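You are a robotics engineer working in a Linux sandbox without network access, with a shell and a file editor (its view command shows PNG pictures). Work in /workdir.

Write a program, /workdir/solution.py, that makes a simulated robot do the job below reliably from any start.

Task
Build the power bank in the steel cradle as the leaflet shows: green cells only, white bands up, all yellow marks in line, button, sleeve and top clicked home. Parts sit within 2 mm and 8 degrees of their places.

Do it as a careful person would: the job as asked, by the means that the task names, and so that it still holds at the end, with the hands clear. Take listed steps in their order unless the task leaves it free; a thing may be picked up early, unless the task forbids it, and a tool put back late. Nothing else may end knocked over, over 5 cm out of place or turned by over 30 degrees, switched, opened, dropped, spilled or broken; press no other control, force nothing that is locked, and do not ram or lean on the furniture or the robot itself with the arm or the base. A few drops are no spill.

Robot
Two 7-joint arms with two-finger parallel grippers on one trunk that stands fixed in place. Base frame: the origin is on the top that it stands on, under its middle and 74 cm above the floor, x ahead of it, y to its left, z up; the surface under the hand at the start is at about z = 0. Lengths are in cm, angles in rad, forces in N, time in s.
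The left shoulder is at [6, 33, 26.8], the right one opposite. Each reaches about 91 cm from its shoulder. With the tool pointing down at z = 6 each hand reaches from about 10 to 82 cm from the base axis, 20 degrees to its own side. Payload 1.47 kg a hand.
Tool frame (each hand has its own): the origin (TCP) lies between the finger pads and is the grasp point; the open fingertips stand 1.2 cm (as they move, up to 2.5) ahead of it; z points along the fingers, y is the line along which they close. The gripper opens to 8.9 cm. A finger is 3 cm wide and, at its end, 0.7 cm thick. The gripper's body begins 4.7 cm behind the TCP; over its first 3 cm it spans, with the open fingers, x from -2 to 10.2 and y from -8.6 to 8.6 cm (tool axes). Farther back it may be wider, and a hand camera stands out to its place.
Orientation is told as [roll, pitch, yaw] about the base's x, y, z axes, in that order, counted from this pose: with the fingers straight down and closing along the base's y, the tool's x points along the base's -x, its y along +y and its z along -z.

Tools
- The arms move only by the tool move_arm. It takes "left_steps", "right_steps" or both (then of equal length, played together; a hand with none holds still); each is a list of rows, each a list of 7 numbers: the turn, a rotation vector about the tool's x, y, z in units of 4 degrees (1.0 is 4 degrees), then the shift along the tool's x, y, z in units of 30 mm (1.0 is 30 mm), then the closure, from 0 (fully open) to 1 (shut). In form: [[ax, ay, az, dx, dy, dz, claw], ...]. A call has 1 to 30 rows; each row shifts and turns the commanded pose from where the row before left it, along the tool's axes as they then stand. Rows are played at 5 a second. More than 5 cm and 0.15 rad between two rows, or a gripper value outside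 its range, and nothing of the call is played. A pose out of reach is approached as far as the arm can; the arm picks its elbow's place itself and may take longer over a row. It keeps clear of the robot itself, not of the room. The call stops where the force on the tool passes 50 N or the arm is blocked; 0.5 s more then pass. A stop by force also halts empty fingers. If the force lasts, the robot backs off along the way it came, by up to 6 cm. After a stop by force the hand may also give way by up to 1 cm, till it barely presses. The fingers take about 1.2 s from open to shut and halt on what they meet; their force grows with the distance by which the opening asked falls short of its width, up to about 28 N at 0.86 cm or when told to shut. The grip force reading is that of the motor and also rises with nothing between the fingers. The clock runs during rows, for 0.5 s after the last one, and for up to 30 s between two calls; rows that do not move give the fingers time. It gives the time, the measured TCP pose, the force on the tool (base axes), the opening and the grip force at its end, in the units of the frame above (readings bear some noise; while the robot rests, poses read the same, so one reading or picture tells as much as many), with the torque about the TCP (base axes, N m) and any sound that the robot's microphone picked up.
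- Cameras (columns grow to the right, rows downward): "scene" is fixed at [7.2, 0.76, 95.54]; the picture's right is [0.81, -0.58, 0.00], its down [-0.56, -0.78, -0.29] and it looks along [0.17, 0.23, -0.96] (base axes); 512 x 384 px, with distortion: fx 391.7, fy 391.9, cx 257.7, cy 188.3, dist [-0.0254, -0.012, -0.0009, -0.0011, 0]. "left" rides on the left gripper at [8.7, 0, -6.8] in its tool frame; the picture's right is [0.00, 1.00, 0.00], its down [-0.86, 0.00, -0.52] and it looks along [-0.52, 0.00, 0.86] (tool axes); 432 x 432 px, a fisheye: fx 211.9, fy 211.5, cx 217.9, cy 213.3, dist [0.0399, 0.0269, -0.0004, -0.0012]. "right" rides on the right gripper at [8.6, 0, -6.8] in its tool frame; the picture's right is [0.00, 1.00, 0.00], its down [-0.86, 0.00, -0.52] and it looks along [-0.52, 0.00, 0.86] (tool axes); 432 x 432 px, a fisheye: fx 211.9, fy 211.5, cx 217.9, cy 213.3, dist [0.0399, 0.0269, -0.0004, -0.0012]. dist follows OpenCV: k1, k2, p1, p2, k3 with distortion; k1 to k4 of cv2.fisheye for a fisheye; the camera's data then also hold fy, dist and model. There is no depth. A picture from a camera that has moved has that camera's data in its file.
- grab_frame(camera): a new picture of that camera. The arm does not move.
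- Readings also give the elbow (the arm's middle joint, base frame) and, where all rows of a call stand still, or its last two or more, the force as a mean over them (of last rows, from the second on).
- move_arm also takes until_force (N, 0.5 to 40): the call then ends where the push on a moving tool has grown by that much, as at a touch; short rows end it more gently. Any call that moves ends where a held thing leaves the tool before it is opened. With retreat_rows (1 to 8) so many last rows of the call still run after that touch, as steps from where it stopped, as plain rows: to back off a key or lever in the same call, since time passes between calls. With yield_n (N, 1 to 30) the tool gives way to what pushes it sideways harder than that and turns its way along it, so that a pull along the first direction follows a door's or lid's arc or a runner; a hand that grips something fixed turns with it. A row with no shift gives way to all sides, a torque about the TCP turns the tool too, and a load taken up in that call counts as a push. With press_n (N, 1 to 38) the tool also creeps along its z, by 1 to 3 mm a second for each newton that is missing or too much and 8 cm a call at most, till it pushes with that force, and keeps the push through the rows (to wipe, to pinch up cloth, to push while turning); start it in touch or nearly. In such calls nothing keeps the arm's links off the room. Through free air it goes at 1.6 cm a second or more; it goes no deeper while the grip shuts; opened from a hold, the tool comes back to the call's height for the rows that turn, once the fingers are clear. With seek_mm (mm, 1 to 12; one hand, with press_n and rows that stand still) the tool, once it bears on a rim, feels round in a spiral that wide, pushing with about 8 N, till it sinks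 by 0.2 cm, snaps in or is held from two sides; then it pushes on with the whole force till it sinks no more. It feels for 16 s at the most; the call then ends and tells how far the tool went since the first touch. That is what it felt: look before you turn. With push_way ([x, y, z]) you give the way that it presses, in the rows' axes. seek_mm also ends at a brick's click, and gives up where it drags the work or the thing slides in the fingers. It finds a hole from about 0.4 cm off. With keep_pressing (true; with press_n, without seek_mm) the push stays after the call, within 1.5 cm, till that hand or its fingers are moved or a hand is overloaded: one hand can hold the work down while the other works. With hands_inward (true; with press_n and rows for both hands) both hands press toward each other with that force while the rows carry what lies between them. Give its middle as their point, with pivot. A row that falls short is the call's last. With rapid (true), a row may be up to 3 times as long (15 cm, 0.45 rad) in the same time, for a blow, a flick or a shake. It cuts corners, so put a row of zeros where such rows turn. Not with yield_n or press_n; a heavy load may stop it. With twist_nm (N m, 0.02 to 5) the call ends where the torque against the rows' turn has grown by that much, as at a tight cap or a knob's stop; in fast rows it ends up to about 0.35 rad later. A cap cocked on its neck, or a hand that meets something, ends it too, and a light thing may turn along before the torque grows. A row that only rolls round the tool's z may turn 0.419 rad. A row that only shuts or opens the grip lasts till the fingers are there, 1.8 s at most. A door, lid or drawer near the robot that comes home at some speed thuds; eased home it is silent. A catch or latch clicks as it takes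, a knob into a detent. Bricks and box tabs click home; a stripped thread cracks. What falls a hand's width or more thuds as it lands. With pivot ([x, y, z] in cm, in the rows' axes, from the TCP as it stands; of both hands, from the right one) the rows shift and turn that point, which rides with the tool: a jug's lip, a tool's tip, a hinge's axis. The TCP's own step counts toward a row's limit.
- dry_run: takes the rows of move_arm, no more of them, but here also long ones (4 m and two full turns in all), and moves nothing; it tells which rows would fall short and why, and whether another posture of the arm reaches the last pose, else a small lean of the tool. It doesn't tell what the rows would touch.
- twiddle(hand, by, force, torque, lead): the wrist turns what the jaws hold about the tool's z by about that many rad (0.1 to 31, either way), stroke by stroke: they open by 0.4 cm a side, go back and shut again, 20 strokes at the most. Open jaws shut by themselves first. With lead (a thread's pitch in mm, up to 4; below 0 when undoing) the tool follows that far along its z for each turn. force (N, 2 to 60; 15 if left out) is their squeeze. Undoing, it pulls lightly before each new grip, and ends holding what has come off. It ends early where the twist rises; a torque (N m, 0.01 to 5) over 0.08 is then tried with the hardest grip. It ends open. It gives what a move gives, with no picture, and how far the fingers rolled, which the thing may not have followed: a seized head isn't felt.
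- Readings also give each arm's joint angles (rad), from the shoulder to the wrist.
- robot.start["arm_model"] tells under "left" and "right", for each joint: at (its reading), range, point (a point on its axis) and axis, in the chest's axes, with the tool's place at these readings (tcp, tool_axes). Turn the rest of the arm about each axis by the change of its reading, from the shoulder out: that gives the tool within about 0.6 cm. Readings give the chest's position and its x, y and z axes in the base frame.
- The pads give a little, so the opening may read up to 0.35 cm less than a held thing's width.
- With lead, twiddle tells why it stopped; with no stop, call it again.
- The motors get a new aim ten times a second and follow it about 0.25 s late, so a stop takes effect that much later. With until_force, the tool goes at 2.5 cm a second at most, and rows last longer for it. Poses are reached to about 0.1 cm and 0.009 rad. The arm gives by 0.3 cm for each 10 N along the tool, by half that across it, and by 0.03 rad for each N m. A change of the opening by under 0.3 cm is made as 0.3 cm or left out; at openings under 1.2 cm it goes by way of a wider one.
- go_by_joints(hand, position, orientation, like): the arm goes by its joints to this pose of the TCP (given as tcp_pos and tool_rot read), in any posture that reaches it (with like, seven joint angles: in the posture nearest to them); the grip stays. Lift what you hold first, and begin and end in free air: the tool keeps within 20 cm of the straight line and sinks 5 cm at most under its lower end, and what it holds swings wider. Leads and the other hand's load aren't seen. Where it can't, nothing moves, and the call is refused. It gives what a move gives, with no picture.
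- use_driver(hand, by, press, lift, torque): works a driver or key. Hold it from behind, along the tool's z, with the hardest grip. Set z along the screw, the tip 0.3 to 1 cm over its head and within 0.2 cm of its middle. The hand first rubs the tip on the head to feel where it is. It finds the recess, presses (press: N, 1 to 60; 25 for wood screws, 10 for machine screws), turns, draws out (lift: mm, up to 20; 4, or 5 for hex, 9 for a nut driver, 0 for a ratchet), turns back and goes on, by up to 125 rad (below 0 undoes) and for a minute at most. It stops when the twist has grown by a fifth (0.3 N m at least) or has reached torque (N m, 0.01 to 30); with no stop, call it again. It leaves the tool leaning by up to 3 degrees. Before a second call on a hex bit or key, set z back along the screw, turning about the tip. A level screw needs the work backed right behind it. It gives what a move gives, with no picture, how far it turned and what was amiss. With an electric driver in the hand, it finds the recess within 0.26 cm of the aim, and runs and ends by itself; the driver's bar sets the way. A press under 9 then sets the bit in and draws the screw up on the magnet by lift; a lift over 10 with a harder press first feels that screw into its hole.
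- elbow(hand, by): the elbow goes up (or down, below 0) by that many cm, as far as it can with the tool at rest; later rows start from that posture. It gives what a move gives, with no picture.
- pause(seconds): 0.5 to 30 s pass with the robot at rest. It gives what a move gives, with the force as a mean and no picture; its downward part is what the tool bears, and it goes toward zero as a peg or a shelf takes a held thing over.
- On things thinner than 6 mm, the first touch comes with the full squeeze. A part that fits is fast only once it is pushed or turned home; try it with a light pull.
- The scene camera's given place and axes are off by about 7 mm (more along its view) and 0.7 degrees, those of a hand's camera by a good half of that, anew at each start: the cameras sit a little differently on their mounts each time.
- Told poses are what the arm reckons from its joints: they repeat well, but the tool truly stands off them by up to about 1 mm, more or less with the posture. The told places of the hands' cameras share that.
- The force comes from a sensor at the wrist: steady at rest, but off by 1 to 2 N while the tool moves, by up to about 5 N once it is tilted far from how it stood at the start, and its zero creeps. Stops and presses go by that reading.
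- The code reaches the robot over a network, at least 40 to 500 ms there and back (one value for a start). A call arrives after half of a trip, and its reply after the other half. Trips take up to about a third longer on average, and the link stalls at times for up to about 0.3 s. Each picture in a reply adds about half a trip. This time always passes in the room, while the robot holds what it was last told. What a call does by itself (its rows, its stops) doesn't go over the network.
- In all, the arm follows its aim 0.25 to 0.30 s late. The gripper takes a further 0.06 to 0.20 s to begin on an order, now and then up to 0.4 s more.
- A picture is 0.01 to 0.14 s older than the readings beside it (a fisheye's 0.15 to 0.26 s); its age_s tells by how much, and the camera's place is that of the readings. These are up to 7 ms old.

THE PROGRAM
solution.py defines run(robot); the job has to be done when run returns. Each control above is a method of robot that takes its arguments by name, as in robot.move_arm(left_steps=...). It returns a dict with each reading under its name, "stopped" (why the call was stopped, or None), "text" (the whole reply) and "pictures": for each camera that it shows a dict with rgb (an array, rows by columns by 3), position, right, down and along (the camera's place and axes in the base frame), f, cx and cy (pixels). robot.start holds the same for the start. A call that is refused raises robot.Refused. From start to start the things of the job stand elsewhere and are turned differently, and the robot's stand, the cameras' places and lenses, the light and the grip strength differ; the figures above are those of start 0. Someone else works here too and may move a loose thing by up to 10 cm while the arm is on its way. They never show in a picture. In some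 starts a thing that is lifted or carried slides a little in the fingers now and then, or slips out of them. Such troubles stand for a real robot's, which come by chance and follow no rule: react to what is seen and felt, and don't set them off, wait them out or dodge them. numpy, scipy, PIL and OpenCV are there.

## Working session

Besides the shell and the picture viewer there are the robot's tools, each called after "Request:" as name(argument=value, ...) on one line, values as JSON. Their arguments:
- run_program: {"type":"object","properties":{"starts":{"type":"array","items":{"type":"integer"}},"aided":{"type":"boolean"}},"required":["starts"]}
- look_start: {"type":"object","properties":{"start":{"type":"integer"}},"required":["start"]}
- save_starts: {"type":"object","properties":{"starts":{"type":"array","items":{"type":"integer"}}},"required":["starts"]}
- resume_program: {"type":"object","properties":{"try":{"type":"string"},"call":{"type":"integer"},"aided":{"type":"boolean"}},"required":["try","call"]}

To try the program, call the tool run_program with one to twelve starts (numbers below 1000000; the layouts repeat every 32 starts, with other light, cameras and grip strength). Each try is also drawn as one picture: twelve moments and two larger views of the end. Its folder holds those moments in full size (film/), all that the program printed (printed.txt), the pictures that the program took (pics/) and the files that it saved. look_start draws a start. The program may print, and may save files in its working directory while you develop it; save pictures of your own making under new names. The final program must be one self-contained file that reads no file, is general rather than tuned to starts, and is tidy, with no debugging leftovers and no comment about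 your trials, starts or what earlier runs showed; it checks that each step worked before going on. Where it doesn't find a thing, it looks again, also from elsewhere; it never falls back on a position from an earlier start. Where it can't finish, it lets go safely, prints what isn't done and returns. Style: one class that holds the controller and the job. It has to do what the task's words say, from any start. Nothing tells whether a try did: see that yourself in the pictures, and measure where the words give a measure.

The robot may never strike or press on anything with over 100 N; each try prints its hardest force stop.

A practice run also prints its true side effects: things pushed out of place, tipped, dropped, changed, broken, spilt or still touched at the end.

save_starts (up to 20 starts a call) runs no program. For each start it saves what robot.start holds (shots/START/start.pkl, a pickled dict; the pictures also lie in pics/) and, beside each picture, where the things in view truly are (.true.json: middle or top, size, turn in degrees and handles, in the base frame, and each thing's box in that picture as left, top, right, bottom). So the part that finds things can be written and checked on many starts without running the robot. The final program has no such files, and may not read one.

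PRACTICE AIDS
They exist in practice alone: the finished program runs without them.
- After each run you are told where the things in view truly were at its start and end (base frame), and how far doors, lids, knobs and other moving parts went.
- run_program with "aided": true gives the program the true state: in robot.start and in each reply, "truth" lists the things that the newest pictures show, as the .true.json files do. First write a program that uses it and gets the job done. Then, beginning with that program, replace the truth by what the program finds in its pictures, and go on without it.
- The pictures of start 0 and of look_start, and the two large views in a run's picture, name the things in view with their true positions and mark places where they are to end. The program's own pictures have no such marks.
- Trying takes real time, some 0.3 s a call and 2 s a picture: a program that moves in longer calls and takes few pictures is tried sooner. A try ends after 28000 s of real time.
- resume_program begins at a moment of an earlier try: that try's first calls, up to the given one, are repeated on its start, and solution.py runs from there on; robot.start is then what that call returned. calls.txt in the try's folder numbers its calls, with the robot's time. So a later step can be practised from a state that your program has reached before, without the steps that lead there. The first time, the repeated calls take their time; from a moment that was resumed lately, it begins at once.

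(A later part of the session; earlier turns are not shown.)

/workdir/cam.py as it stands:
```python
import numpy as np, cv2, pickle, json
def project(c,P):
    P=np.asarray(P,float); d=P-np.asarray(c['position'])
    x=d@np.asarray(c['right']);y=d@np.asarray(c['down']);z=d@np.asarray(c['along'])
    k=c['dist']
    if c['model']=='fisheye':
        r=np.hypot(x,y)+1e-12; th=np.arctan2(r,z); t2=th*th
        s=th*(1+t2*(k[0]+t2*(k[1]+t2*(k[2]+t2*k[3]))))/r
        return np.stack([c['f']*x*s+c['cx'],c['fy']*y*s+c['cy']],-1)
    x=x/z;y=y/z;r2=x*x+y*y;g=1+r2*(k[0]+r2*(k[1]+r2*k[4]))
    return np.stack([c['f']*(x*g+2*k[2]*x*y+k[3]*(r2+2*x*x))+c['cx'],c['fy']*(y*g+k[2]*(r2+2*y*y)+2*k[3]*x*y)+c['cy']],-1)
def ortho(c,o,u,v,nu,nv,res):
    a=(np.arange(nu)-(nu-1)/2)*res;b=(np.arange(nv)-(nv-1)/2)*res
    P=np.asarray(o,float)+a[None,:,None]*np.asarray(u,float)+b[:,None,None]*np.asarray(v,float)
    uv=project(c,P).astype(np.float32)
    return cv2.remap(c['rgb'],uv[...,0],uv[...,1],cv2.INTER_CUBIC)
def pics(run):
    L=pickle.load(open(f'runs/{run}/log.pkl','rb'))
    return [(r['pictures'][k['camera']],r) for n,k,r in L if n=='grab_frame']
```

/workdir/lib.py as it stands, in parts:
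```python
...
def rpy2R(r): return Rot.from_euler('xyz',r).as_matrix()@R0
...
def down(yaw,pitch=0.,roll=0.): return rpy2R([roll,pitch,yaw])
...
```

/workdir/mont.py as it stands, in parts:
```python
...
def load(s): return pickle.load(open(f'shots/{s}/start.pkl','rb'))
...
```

View /workdir/v/a.png

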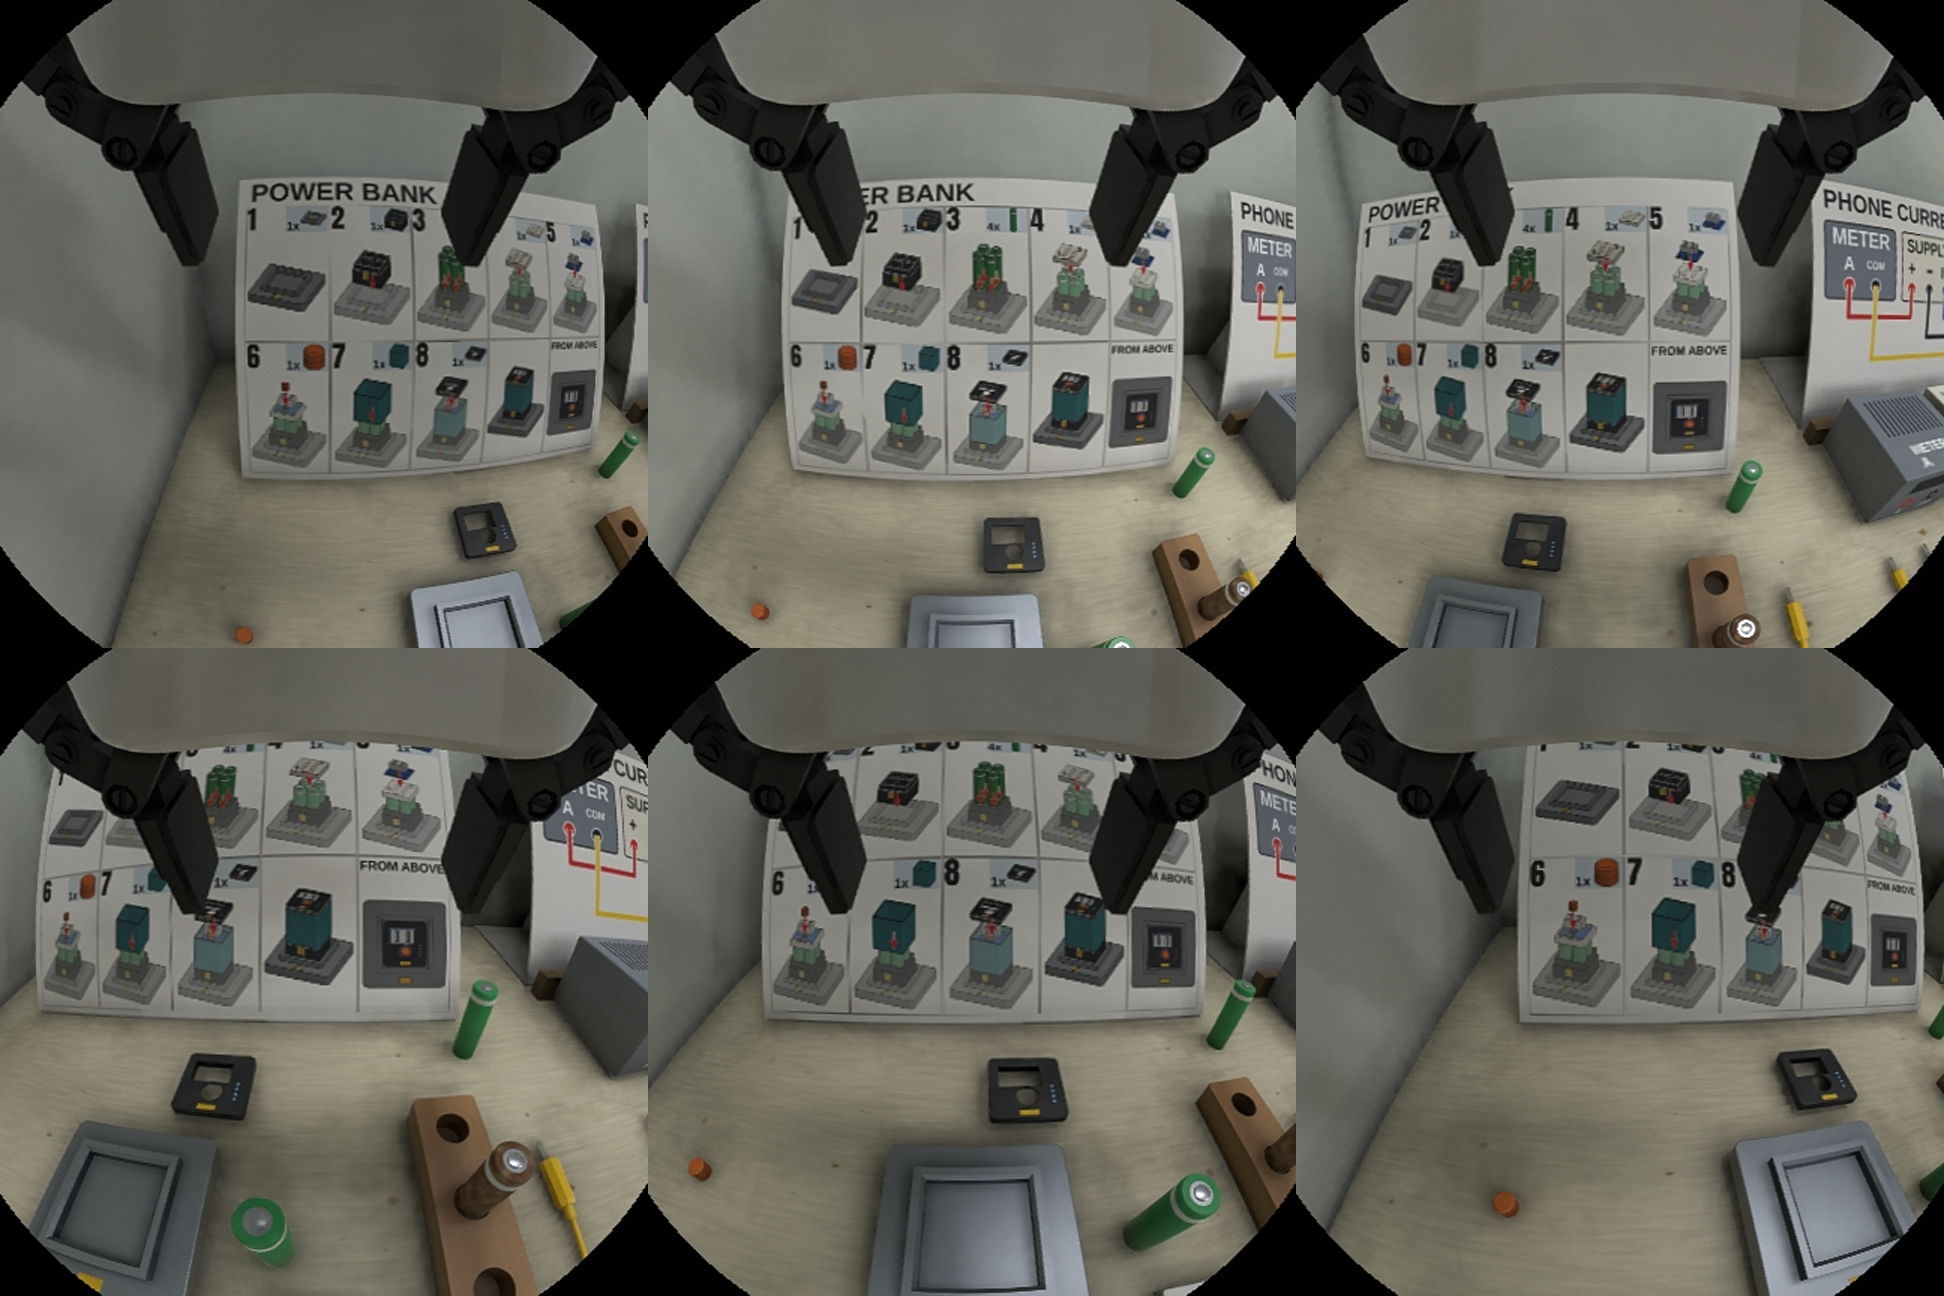

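View /workdir/v/b.png

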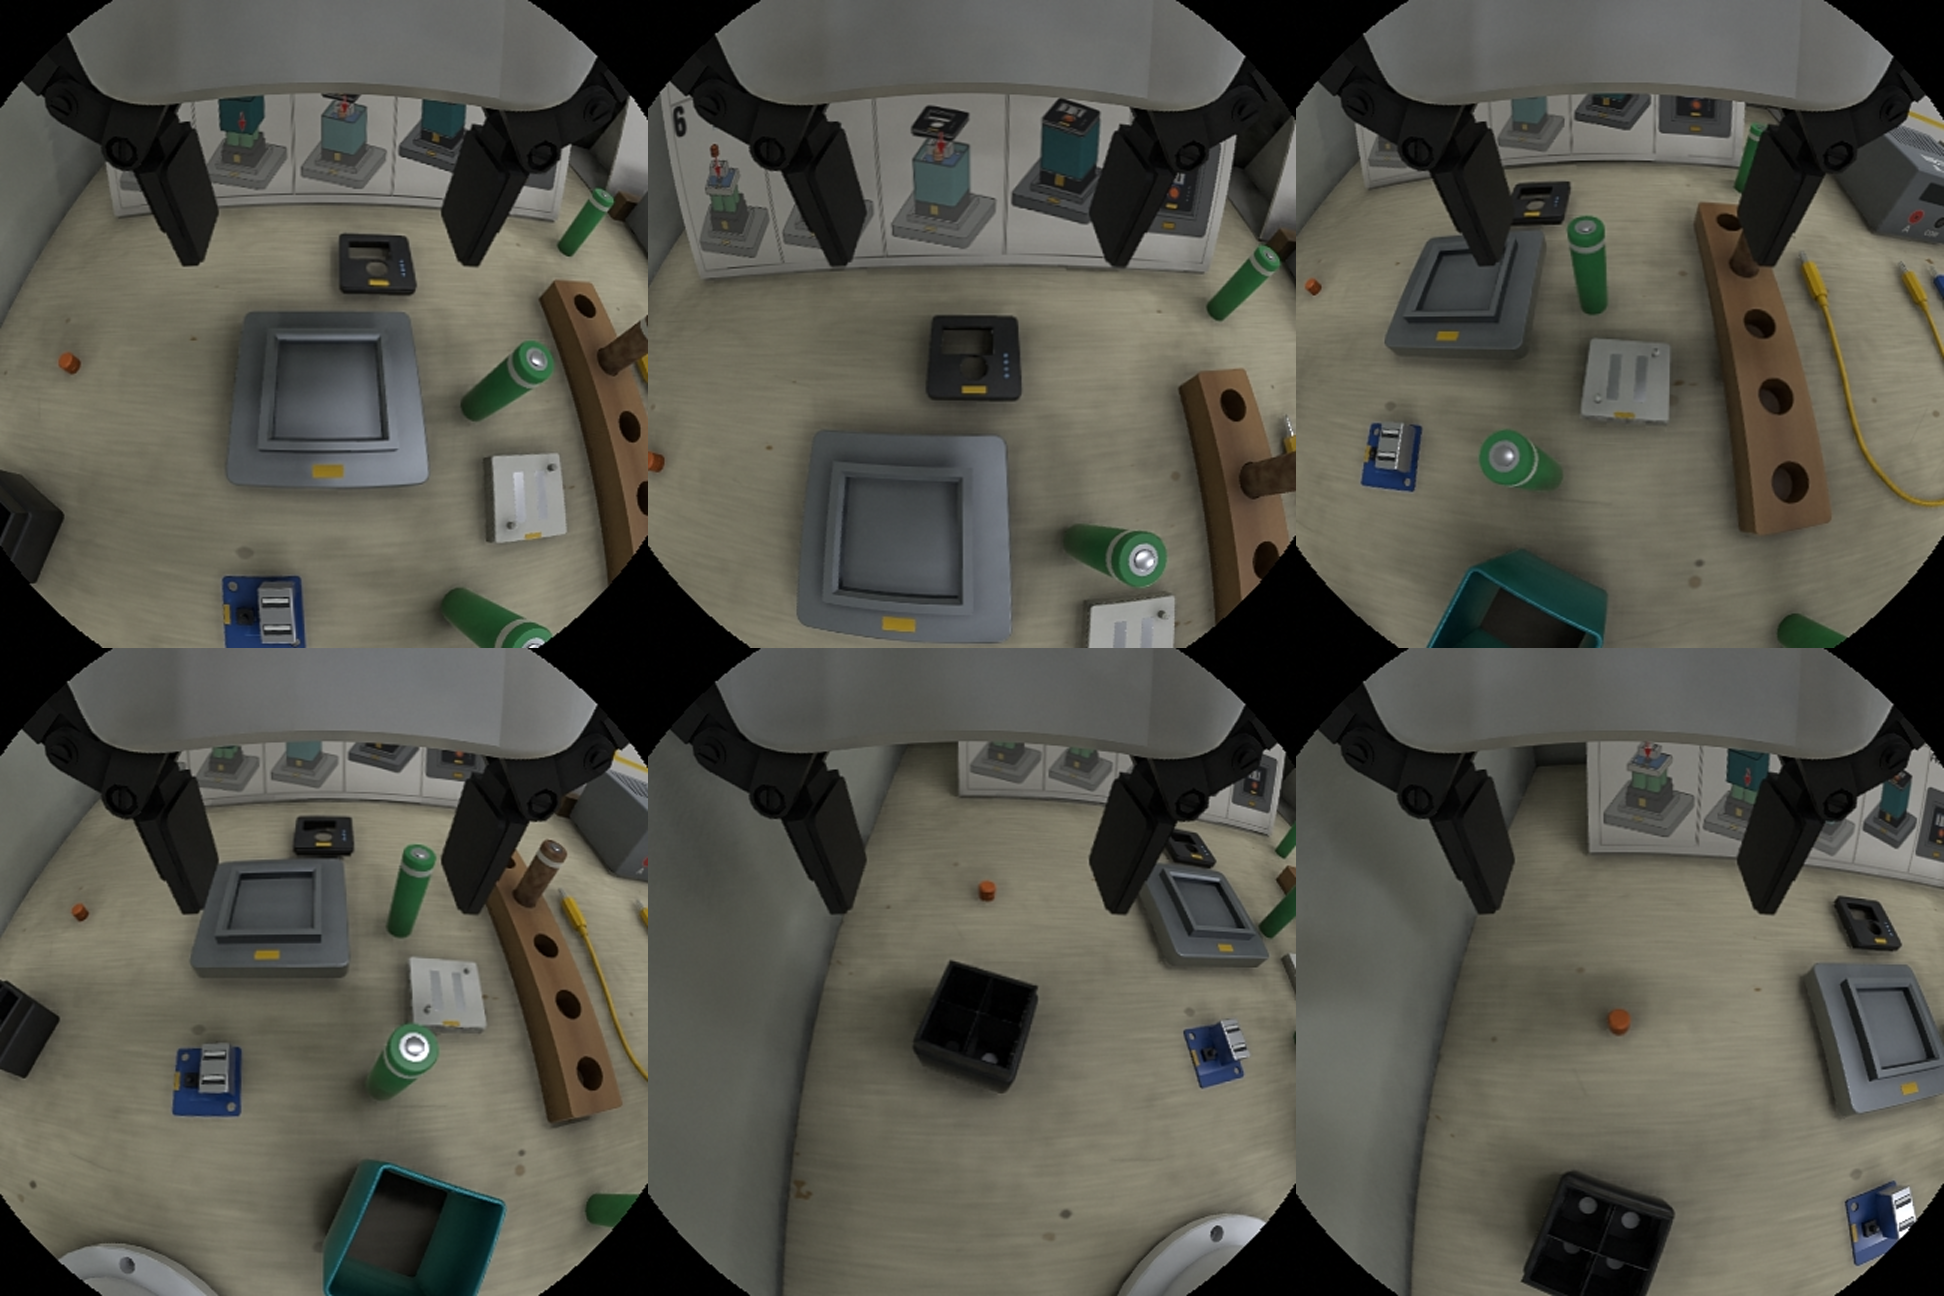

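```bash
cd /workdir; python3 - <<'EOF'
from cam import *
P=pics('004_start0')
def crop(i,x0,y0,x1,y1,k):
    im=P[i][0]['rgb'][::-1,::-1][y0:y1,x0:x1]
    im=(255*(im/255.)**0.7).astype(np.uint8)
    return cv2.resize(im,None,fx=k,fy=k,interpolation=cv2.INTER_LANCZOS4)
a=crop(5,70,50,380,250,6); 
b=crop(8,40,50,350,190,6)
cv2.imwrite('v/a.png',np.vstack([a,b])[...,::-1])
def o(i,p,res=0.015,n=480,g=0.6):
    im=ortho(P[i][0],p,(0,-1,0),(-1,0,0),n,n,res); return (255*(im/255.)**g).astype(np.uint8)
ims=[o(8,(32.6,27,2.4),0.025),o(8,(41.9,23.6,1.1)),o(9,(26.5,16.5,1.2)),o(10,(21.5,30,0.2)),o(12,(23.2,45,3.6),g=.4),o(11,(23.2,45,3.6),g=.4),o(10,(14.5,20.6,5.4),0.02),o(12,(34.1,44.2,1.1),0.008)]
cv2.imwrite('v/b.png',np.vstack([np.hstack(ims[:4]),np.hstack(ims[4:])])[...,::-1])
EOF
```

```text
(no output)
```

View /workdir/v/a.png

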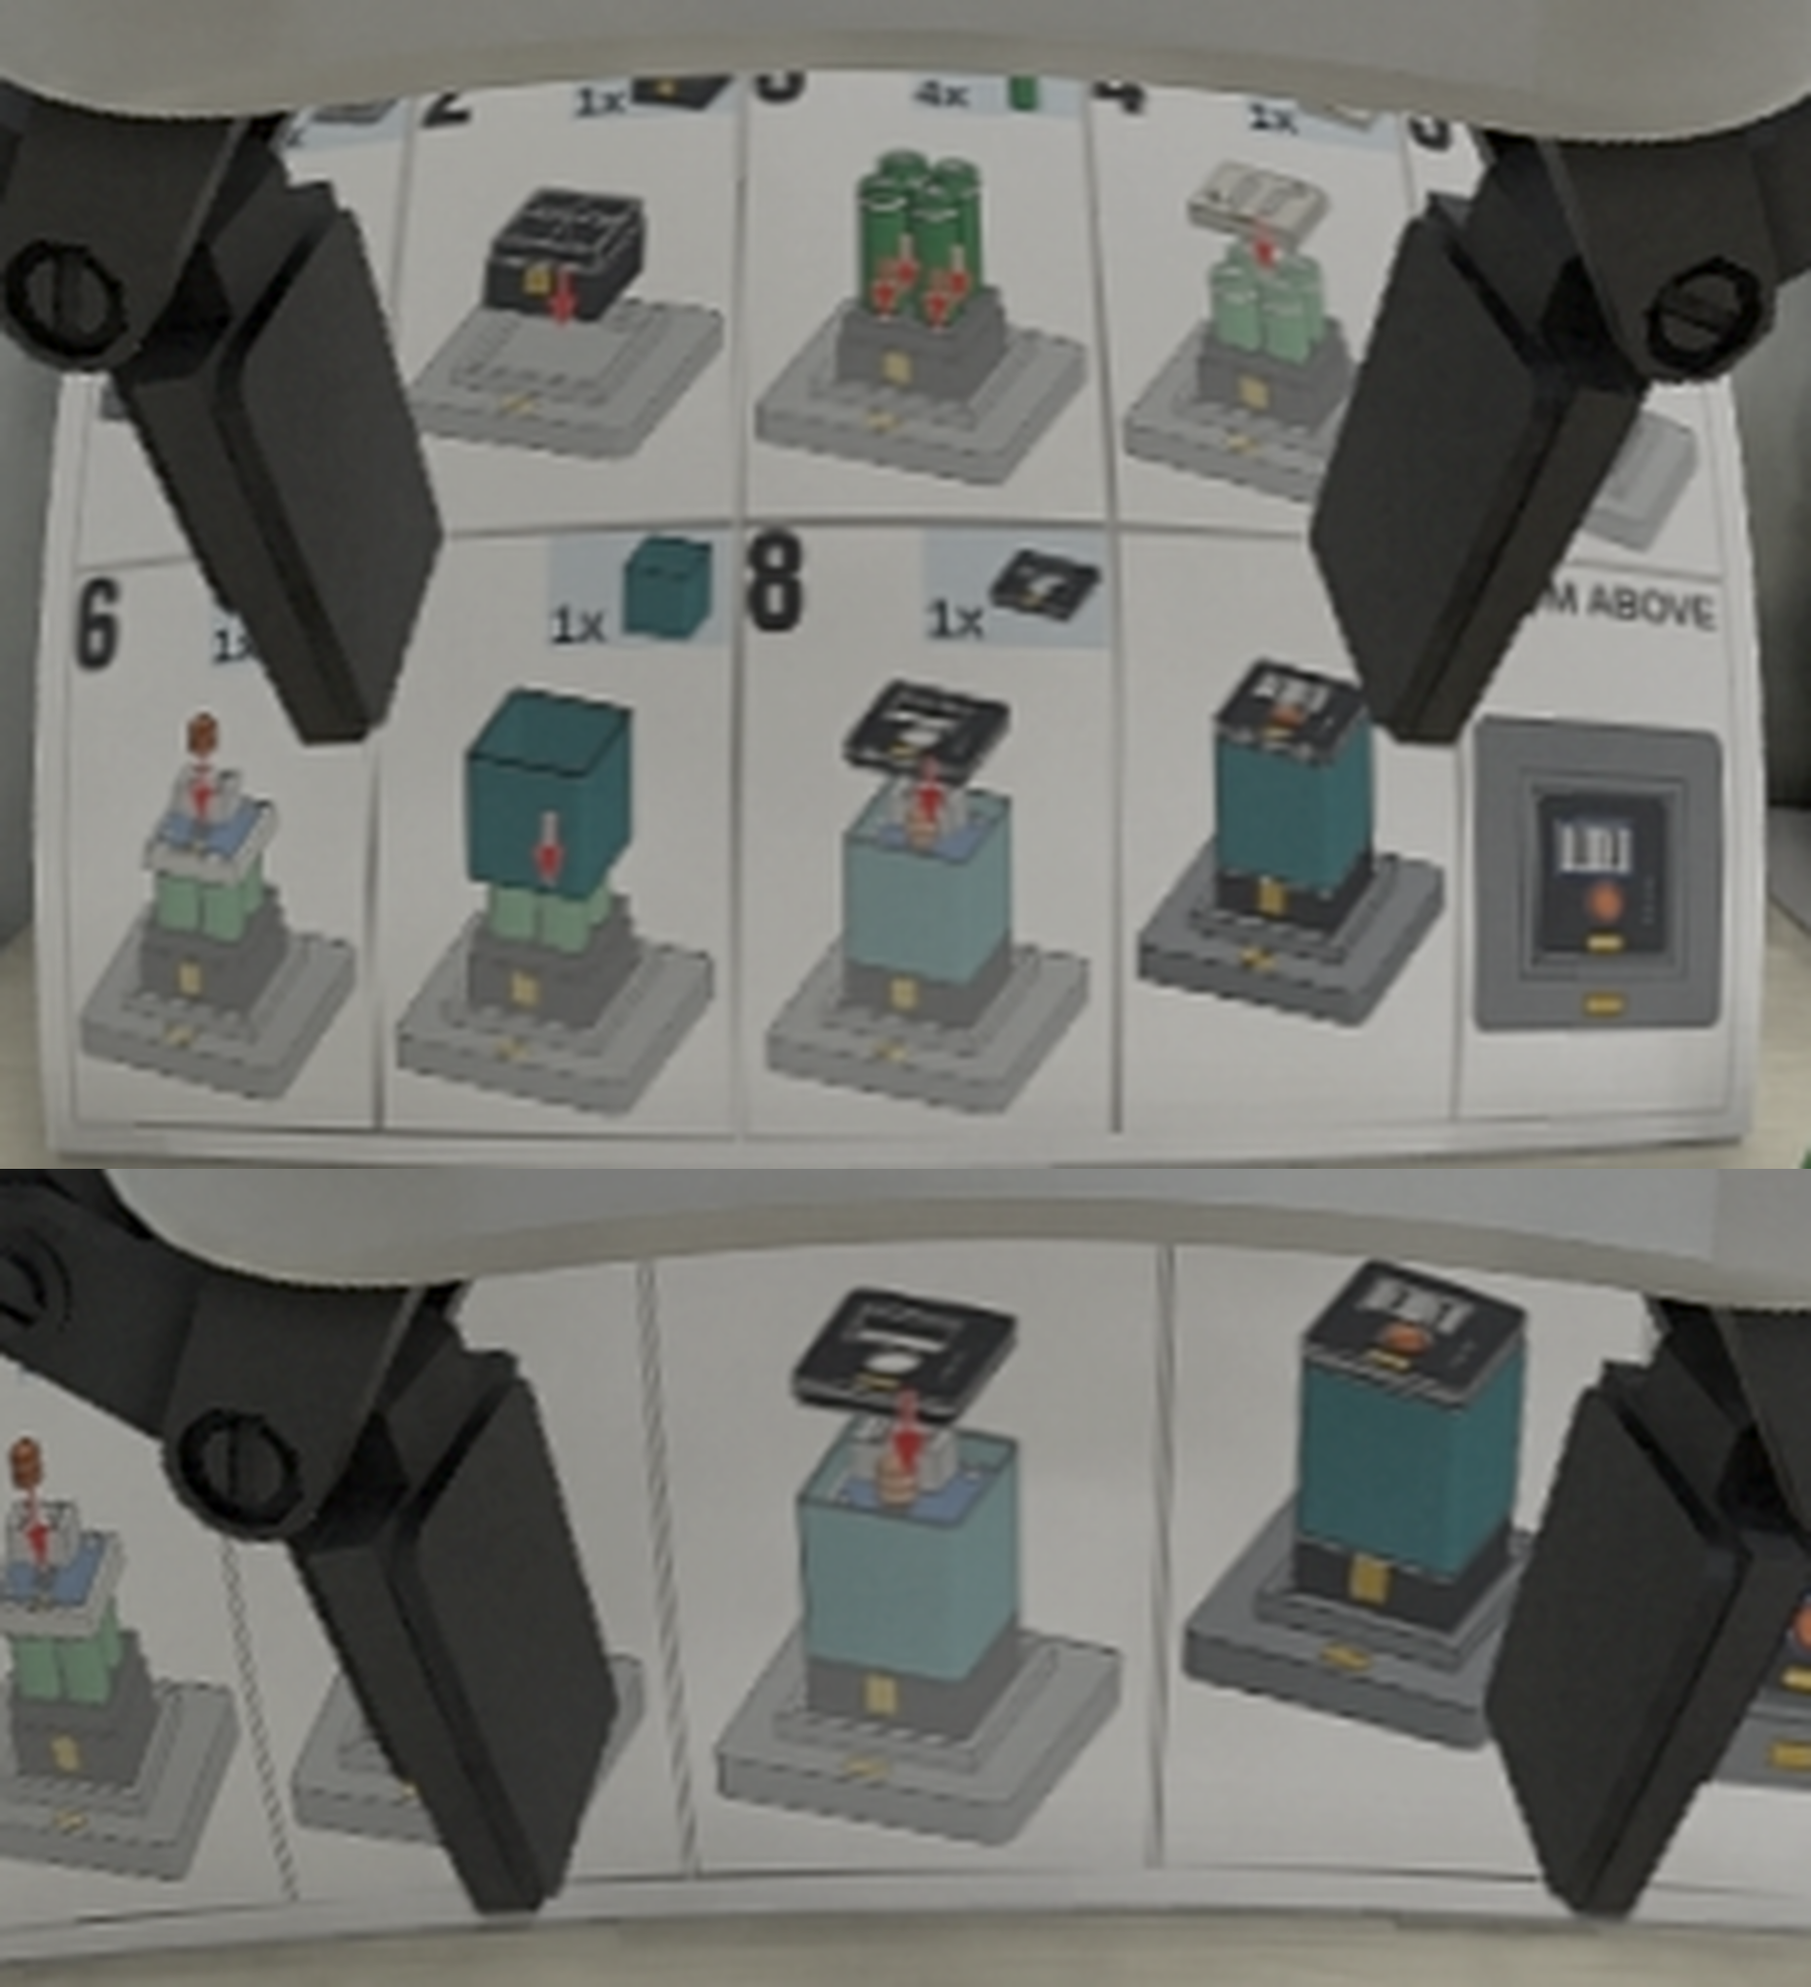

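View /workdir/v/b.png

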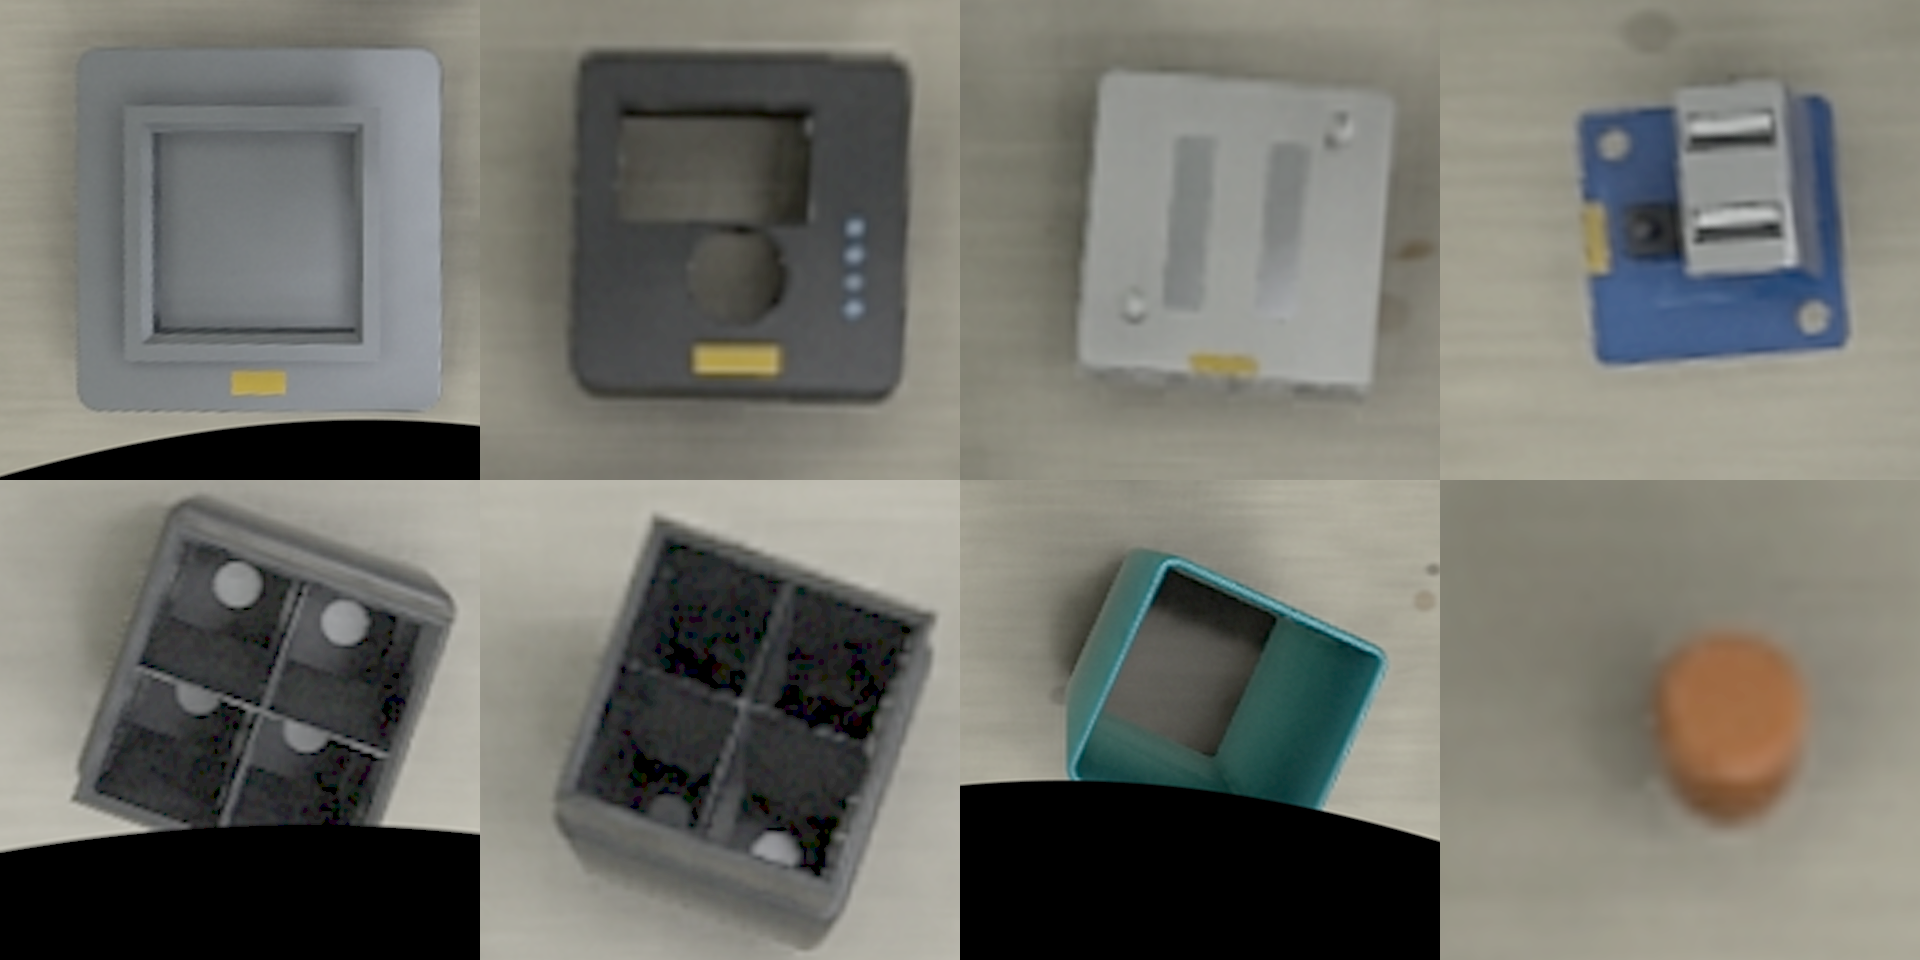

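```bash
cd /workdir; cat > kin.py <<'EOF'
import numpy as np
from scipy.spatial.transform import Rotation as Rot
def skew(a): return np.array([[0,-a[2],a[1]],[a[2],0,-a[0]],[-a[1],a[0],0.]])
class Arm:
    def __init__(s,start,h):
        m=start['arm_model'][h]; c=np.array(start['chest position'])
        s.at=np.array(m['at']); s.lim=np.array(m['range']); s.pt=np.array(m['point'])+c
        s.ax=np.array(m['axis']); s.ax/=np.linalg.norm(s.ax,axis=1)[:,None]
        s.tcp=np.array(m['tcp'])+c; s.R=np.array(m['tool_axes']).T
        s.K=np.array([skew(a) for a in s.ax]); s.K2=s.K@s.K
    def frames(s,q):
        d=np.atleast_2d(q)-s.at; n=len(d)
        R=np.tile(np.eye(3),(n,1,1)); t=np.zeros((n,3)); Rs=[];ts=[]
        for i in range(7):
            Ri=np.eye(3)+np.sin(d[:,i])[:,None,None]*s.K[i]+(1-np.cos(d[:,i]))[:,None,None]*s.K2[i]
            p=R@s.pt[i]+t; R=R@Ri; t=p-R@s.pt[i]; Rs.append(R); ts.append(t)
        return np.stack(Rs,1),np.stack(ts,1)
    def fk(s,q):
        R,t=s.frames(q); return R[:,6]@s.tcp+t[:,6],R[:,6]@s.R
    def ik(s,p,Rg,q,iters=40):
        q=np.array(q,float)
        for it in range(iters):
            R,t=s.frames(q); P=R[:,6]@s.tcp+t[:,6]; Q=R[:,6]@s.R
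            e=np.concatenate([(p-P)/20,Rot.from_matrix(Rg@Q.transpose(0,2,1)).as_rotvec()],1)
            A=np.einsum('nijk,ik->nij',R,s.ax); O=np.einsum('nijk,ik->nij',R,s.pt)+t
            J=np.concatenate([np.cross(A,P[:,None]-O)/20,A],2)
            dq=(J@np.linalg.solve(J.transpose(0,2,1)@J+2e-3*np.eye(6),e[...,None]))[...,0]
            q+=dq/np.maximum(1,np.abs(dq).max(1)/0.5)[:,None]
            q=(q+np.pi-s.lim.mean(1))%(2*np.pi)-np.pi+s.lim.mean(1)
        ok=(np.abs(e).max(1)<2e-3)&((q>s.lim[:,0])&(q<s.lim[:,1])).all(1)
        return q,ok
EOF
python3 - <<'EOF'
import pickle,numpy as np,time
from kin import *; from lib import *
np.set_printoptions(precision=2,suppress=True,linewidth=200)
L=pickle.load(open('runs/004_start0/log.pkl','rb'))
a=Arm(L[0][2],'left')
for n,k,r in L[::4]:
    p,R=a.fk(r['left_joint angles']); print(p[0]-r['left_tcp_pos'],Rot.from_matrix(R[0].T@rpy2R(r['left_tool_rot'])).as_rotvec()*100)
for h in ('left','right'):
  a=Arm(L[0][2],h)
  R,t=a.frames(np.zeros(7)); print(np.einsum('ijk,ik->ij',R[0],a.pt)+t[0]); print(np.einsum('ijk,ik->ij',R[0],a.ax)); print(a.fk(np.zeros(7)))
t0=time.time(); q,ok=a.ik(np.array([14.5,20.6,4]),down(0),np.random.uniform(a.lim[:,0],a.lim[:,1],(100,7))); print(time.time()-t0,ok.sum())
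for s in range(32):
    d=pickle.load(open(f'shots/{s}/start.pkl','rb')); print(s,d['left_joint angles'],d['left_elbow'],d['right_joint angles'],d['pictures']['left']['f'],d['pictures']['left']['rgb'].shape,d['left_opening'])
EOF
```

```text
[-0.01 -0.01 -0.01] [ 0.07 -0.1  -0.05]
[-0.01 -0.01 -0.01] [-0.05 -0.06  0.05]
[ 0.   -0.02  0.1 ] [-0.14  0.18  0.11]
[-0.02 -0.03  0.02] [-0.08 -0.09  0.16]
[-0.02  0.01  0.  ] [-0.02  0.01 -0.28]
[-0.04 -0.01  0.03] [-0.03 -0.06 -0.05]
[ 0.   -0.02  0.01] [-0.15  0.01  0.02]
[[  6.    32.99  26.83]
 [  6.    32.99  26.83]
 [  6.01  32.99  56.13]
 [ 11.26  32.99  56.14]
 [  3.52  32.99  90.38]
 [  3.52  32.99  90.38]
 [ -4.09  32.99 100.09]]
[[ 0.  0. -1.]
 [ 0.  1.  0.]
 [-0.  0. -1.]
 [ 0.  1. -0.]
 [-0.  0. -1.]
 [ 0.  1. -0.]
 [ 0. -0. -1.]]
(array([[ -4.09,  32.99, 115.07]]), array([[[-1., -0., -0.],
        [ 0., -1.,  0.],
        [-0.,  0.,  1.]]]))
[[  6.   -33.01  26.83]
 [  6.   -33.01  26.83]
 [  6.   -33.02  56.13]
 [ 11.25 -33.01  56.14]
 [  3.51 -33.01  90.38]
 [  3.51 -33.01  90.38]
 [ -4.1  -33.01 100.08]]
[[ 0.  0.  1.]
 [-0.  1.  0.]
 [ 0.  0.  1.]
 [-0.  1.  0.]
 [ 0. -0.  1.]
 [ 0.  1. -0.]
 [-0. -0.  1.]]
(array([[ -4.1 , -33.  , 115.05]]), array([[[-1., -0., -0.],
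        [ 0., -1., -0.],
        [-0., -0.,  1.]]]))
0.0887305736541748 48
0 [-0.862, -1.002, 0.358, 2.429, 0.305, 1.677, 2.51] [-6.9, 15.1, 46.69] [0.77, 0.079, 0.089, 1.621, -0.007, 1.443, -2.281] 211.9 (432, 432, 3) 8.88
1 [-0.881, -0.461, 0.33, 2.225, 0.147, 1.356, 2.525] [1.92, 25.31, 55.3] [1.021, -1.007, -0.614, 2.393, -0.511, 1.648, -2.527] 211.9 (432, 432, 3) 8.88
2 [-0.717, -0.806, 0.265, 2.576, 0.195, 1.358, 2.567] [-6.41, 20.4, 50.69] [0.67, 0.25, 0.094, 1.403, -0.023, 1.489, -2.379] 211.9 (432, 432, 3) 8.88
3 [-0.632, -0.257, 0.162, 2.007, 0.042, 1.389, 2.66] [4.6, 30.9, 56.51] [0.867, -0.904, -0.522, 2.334, -0.403, 1.635, -2.644] 211.9 (432, 432, 3) 8.88
4 [-0.607, -0.255, 0.244, 2.096, 0.063, 1.295, 2.752] [4.7, 30.5, 56.4] [1.011, -1.011, -0.625, 2.421, -0.518, 1.621, -2.529] 211.9 (432, 432, 3) 8.88
5 [-0.789, -0.773, 0.337, 2.414, 0.236, 1.477, 2.576] [-4.69, 19.81, 51.19] [0.744, 0.318, 0.066, 1.545, -0.021, 1.279, -2.33] 211.9 (432, 432, 3) 8.87
6 [-1.473, -0.625, -0.052, 2.244, -0.031, 1.522, 1.627] [4.5, 20.18, 53.57] [0.836, 0.15, 0.068, 1.515, -0.01, 1.477, -2.238] 211.9 (432, 432, 3) 8.88
7 [-0.778, -0.377, 0.269, 2.051, 0.098, 1.456, 2.602] [2.61, 27.69, 55.89] [0.997, -0.939, -0.557, 2.267, -0.445, 1.717, -2.569] 211.9 (432, 432, 3) 8.88
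8 [-0.904, -0.688, 0.447, 2.215, 0.278, 1.564, 2.59] [-1.4, 19.9, 52.51] [0.771, 0.054, 0.073, 1.73, -0.003, 1.358, -2.295] 211.9 (432, 432, 3) 8.87
9 [-0.716, -0.34, 0.166, 2.34, 0.061, 1.138, 2.555] [2.89, 29.1, 56.09] [1.056, -0.932, -0.607, 2.594, -0.485, 1.403, -2.391] 211.9 (432, 432, 3) 8.88
10 [-0.984, -0.613, 0.417, 2.496, 0.251, 1.225, 2.419] [0.6, 21.11, 53.5] [0.606, -0.775, -0.284, 2.613, -0.206, 1.29, -2.683] 211.9 (432, 432, 3) 8.88
11 [-0.831, -0.539, 0.375, 2.246, 0.192, 1.408, 2.606] [0.1, 23.7, 54.48] [0.904, -0.934, -0.553, 2.375, -0.438, 1.618, -2.611] 211.9 (432, 432, 3) 8.88
12 [-1.45, -0.639, -0.072, 2.34, -0.042, 1.44, 1.637] [4.0, 19.9, 53.39] [0.742, 0.031, 0.089, 1.749, -0.003, 1.361, -2.311] 211.9 (432, 432, 3) 8.88
13 [-1.005, -0.805, 0.398, 2.292, 0.283, 1.611, 2.431] [-1.8, 16.9, 50.6] [0.731, 0.328, 0.089, 1.508, -0.03, 1.307, -2.318] 211.9 (432, 432, 3) 8.87
14 [-0.993, -0.379, 0.442, 2.248, 0.166, 1.244, 2.508] [4.4, 26.42, 55.81] [0.846, -0.838, -0.431, 2.522, -0.318, 1.415, -2.543] 211.9 (432, 432, 3) 8.88
15 [-0.737, -0.546, 0.349, 2.281, 0.182, 1.381, 2.672] [-0.9, 24.29, 54.41] [1.044, -1.018, -0.627, 2.391, -0.522, 1.656, -2.51] 211.9 (432, 432, 3) 8.89
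16 [-0.887, -0.311, 0.323, 2.208, 0.103, 1.229, 2.529] [4.62, 28.68, 56.2] [1.002, -0.894, -0.531, 2.51, -0.403, 1.464, -2.443] 211.9 (432, 432, 3) 8.89
17 [-1.489, -0.641, -0.049, 2.485, -0.031, 1.299, 1.623] [4.59, 19.7, 53.4] [0.635, 0.229, 0.12, 1.632, -0.028, 1.285, -2.381] 211.9 (432, 432, 3) 8.88
18 [-1.059, -0.356, 0.45, 2.065, 0.155, 1.403, 2.482] [5.19, 26.78, 55.9] [0.726, 0.302, 0.072, 1.562, -0.023, 1.278, -2.339] 211.9 (432, 432, 3) 8.87
19 [-0.752, -0.955, 0.314, 2.69, 0.258, 1.391, 2.527] [-8.29, 17.5, 47.81] [0.874, -0.85, -0.485, 2.601, -0.367, 1.344, -2.515] 211.9 (432, 432, 3) 8.88
20 [-1.134, -0.639, -0.084, 2.349, -0.051, 1.431, 1.948] [-0.01, 21.21, 53.41] [0.543, 0.208, 0.192, 1.749, -0.042, 1.189, -2.395] 211.9 (432, 432, 3) 8.88
21 [-0.799, -1.066, 0.346, 2.635, 0.302, 1.546, 2.508] [-8.91, 15.12, 45.31] [0.522, 0.182, 0.195, 1.751, -0.037, 1.216, -2.414] 211.9 (432, 432, 3) 8.88
22 [-0.787, -0.475, 0.421, 2.168, 0.19, 1.415, 2.702] [1.1, 24.98, 55.0] [0.915, -0.93, -0.55, 2.346, -0.435, 1.641, -2.606] 211.9 (432, 432, 3) 8.88
23 [-1.452, -0.63, -0.066, 2.267, -0.038, 1.501, 1.639] [4.11, 20.09, 53.59] [0.801, 0.084, 0.065, 1.703, -0.005, 1.354, -2.276] 211.9 (432, 432, 3) 8.88
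24 [-0.941, -0.698, 0.466, 2.215, 0.291, 1.573, 2.567] [-1.09, 19.3, 52.31] [0.791, 0.077, 0.068, 1.768, -0.005, 1.297, -2.281] 211.9 (432, 432, 3) 8.87
25 [-0.805, -0.387, 0.206, 2.079, 0.08, 1.443, 2.517] [2.41, 27.72, 55.88] [0.798, -0.86, -0.476, 2.295, -0.356, 1.641, -2.693] 211.9 (432, 432, 3) 8.88
26 [-0.85, -0.445, 0.202, 2.262, 0.091, 1.318, 2.452] [1.49, 26.3, 55.5] [0.857, -0.93, -0.555, 2.438, -0.436, 1.555, -2.634] 211.9 (432, 432, 3) 8.88
27 [-0.812, -0.367, 0.264, 2.241, 0.098, 1.257, 2.546] [3.01, 27.9, 56.01] [1.0, -0.894, -0.518, 2.492, -0.398, 1.48, -2.447] 211.9 (432, 432, 3) 8.9
28 [-1.105, -0.361, 0.407, 2.019, 0.143, 1.456, 2.403] [5.19, 26.79, 55.89] [0.799, -0.855, -0.473, 2.279, -0.351, 1.655, -2.695] 211.9 (432, 432, 3) 8.9
29 [-1.047, -0.428, 0.361, 2.075, 0.15, 1.47, 2.41] [3.79, 25.4, 55.5] [0.801, -0.855, -0.473, 2.279, -0.353, 1.655, -2.695] 211.9 (432, 432, 3) 8.87
30 [-0.757, -1.025, 0.37, 2.621, 0.316, 1.517, 2.566] [-9.01, 16.18, 46.19] [0.534, 0.154, 0.175, 1.627, -0.028, 1.363, -2.429] 211.9 (432, 432, 3) 8.88
31 [-1.457, -0.644, -0.072, 2.433, -0.042, 1.353, 1.639] [4.11, 19.69, 53.39] [0.607, 0.195, 0.126, 1.491, -0.024, 1.456, -2.409] 211.9 (432, 432, 3) 8.87
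```

```bash
cd /workdir; python3 - <<'EOF'
import pickle,cv2,numpy as np
ims=[]
for s in (4,7,13,15,20,30):
    im=pickle.load(open(f'shots/{s}/start.pkl','rb'))['pictures']['scene']['rgb'].copy()
    im=cv2.resize(im,None,fx=1.25,fy=1.25,interpolation=cv2.INTER_CUBIC)
    cv2.putText(im,str(s),(5,25),0,1,(255,255,0),2); ims.append(im)
cv2.imwrite('v/a.png',np.vstack([np.hstack(ims[:3]),np.hstack(ims[3:])])[...,::-1])
EOF
```

```text
(no output)
```

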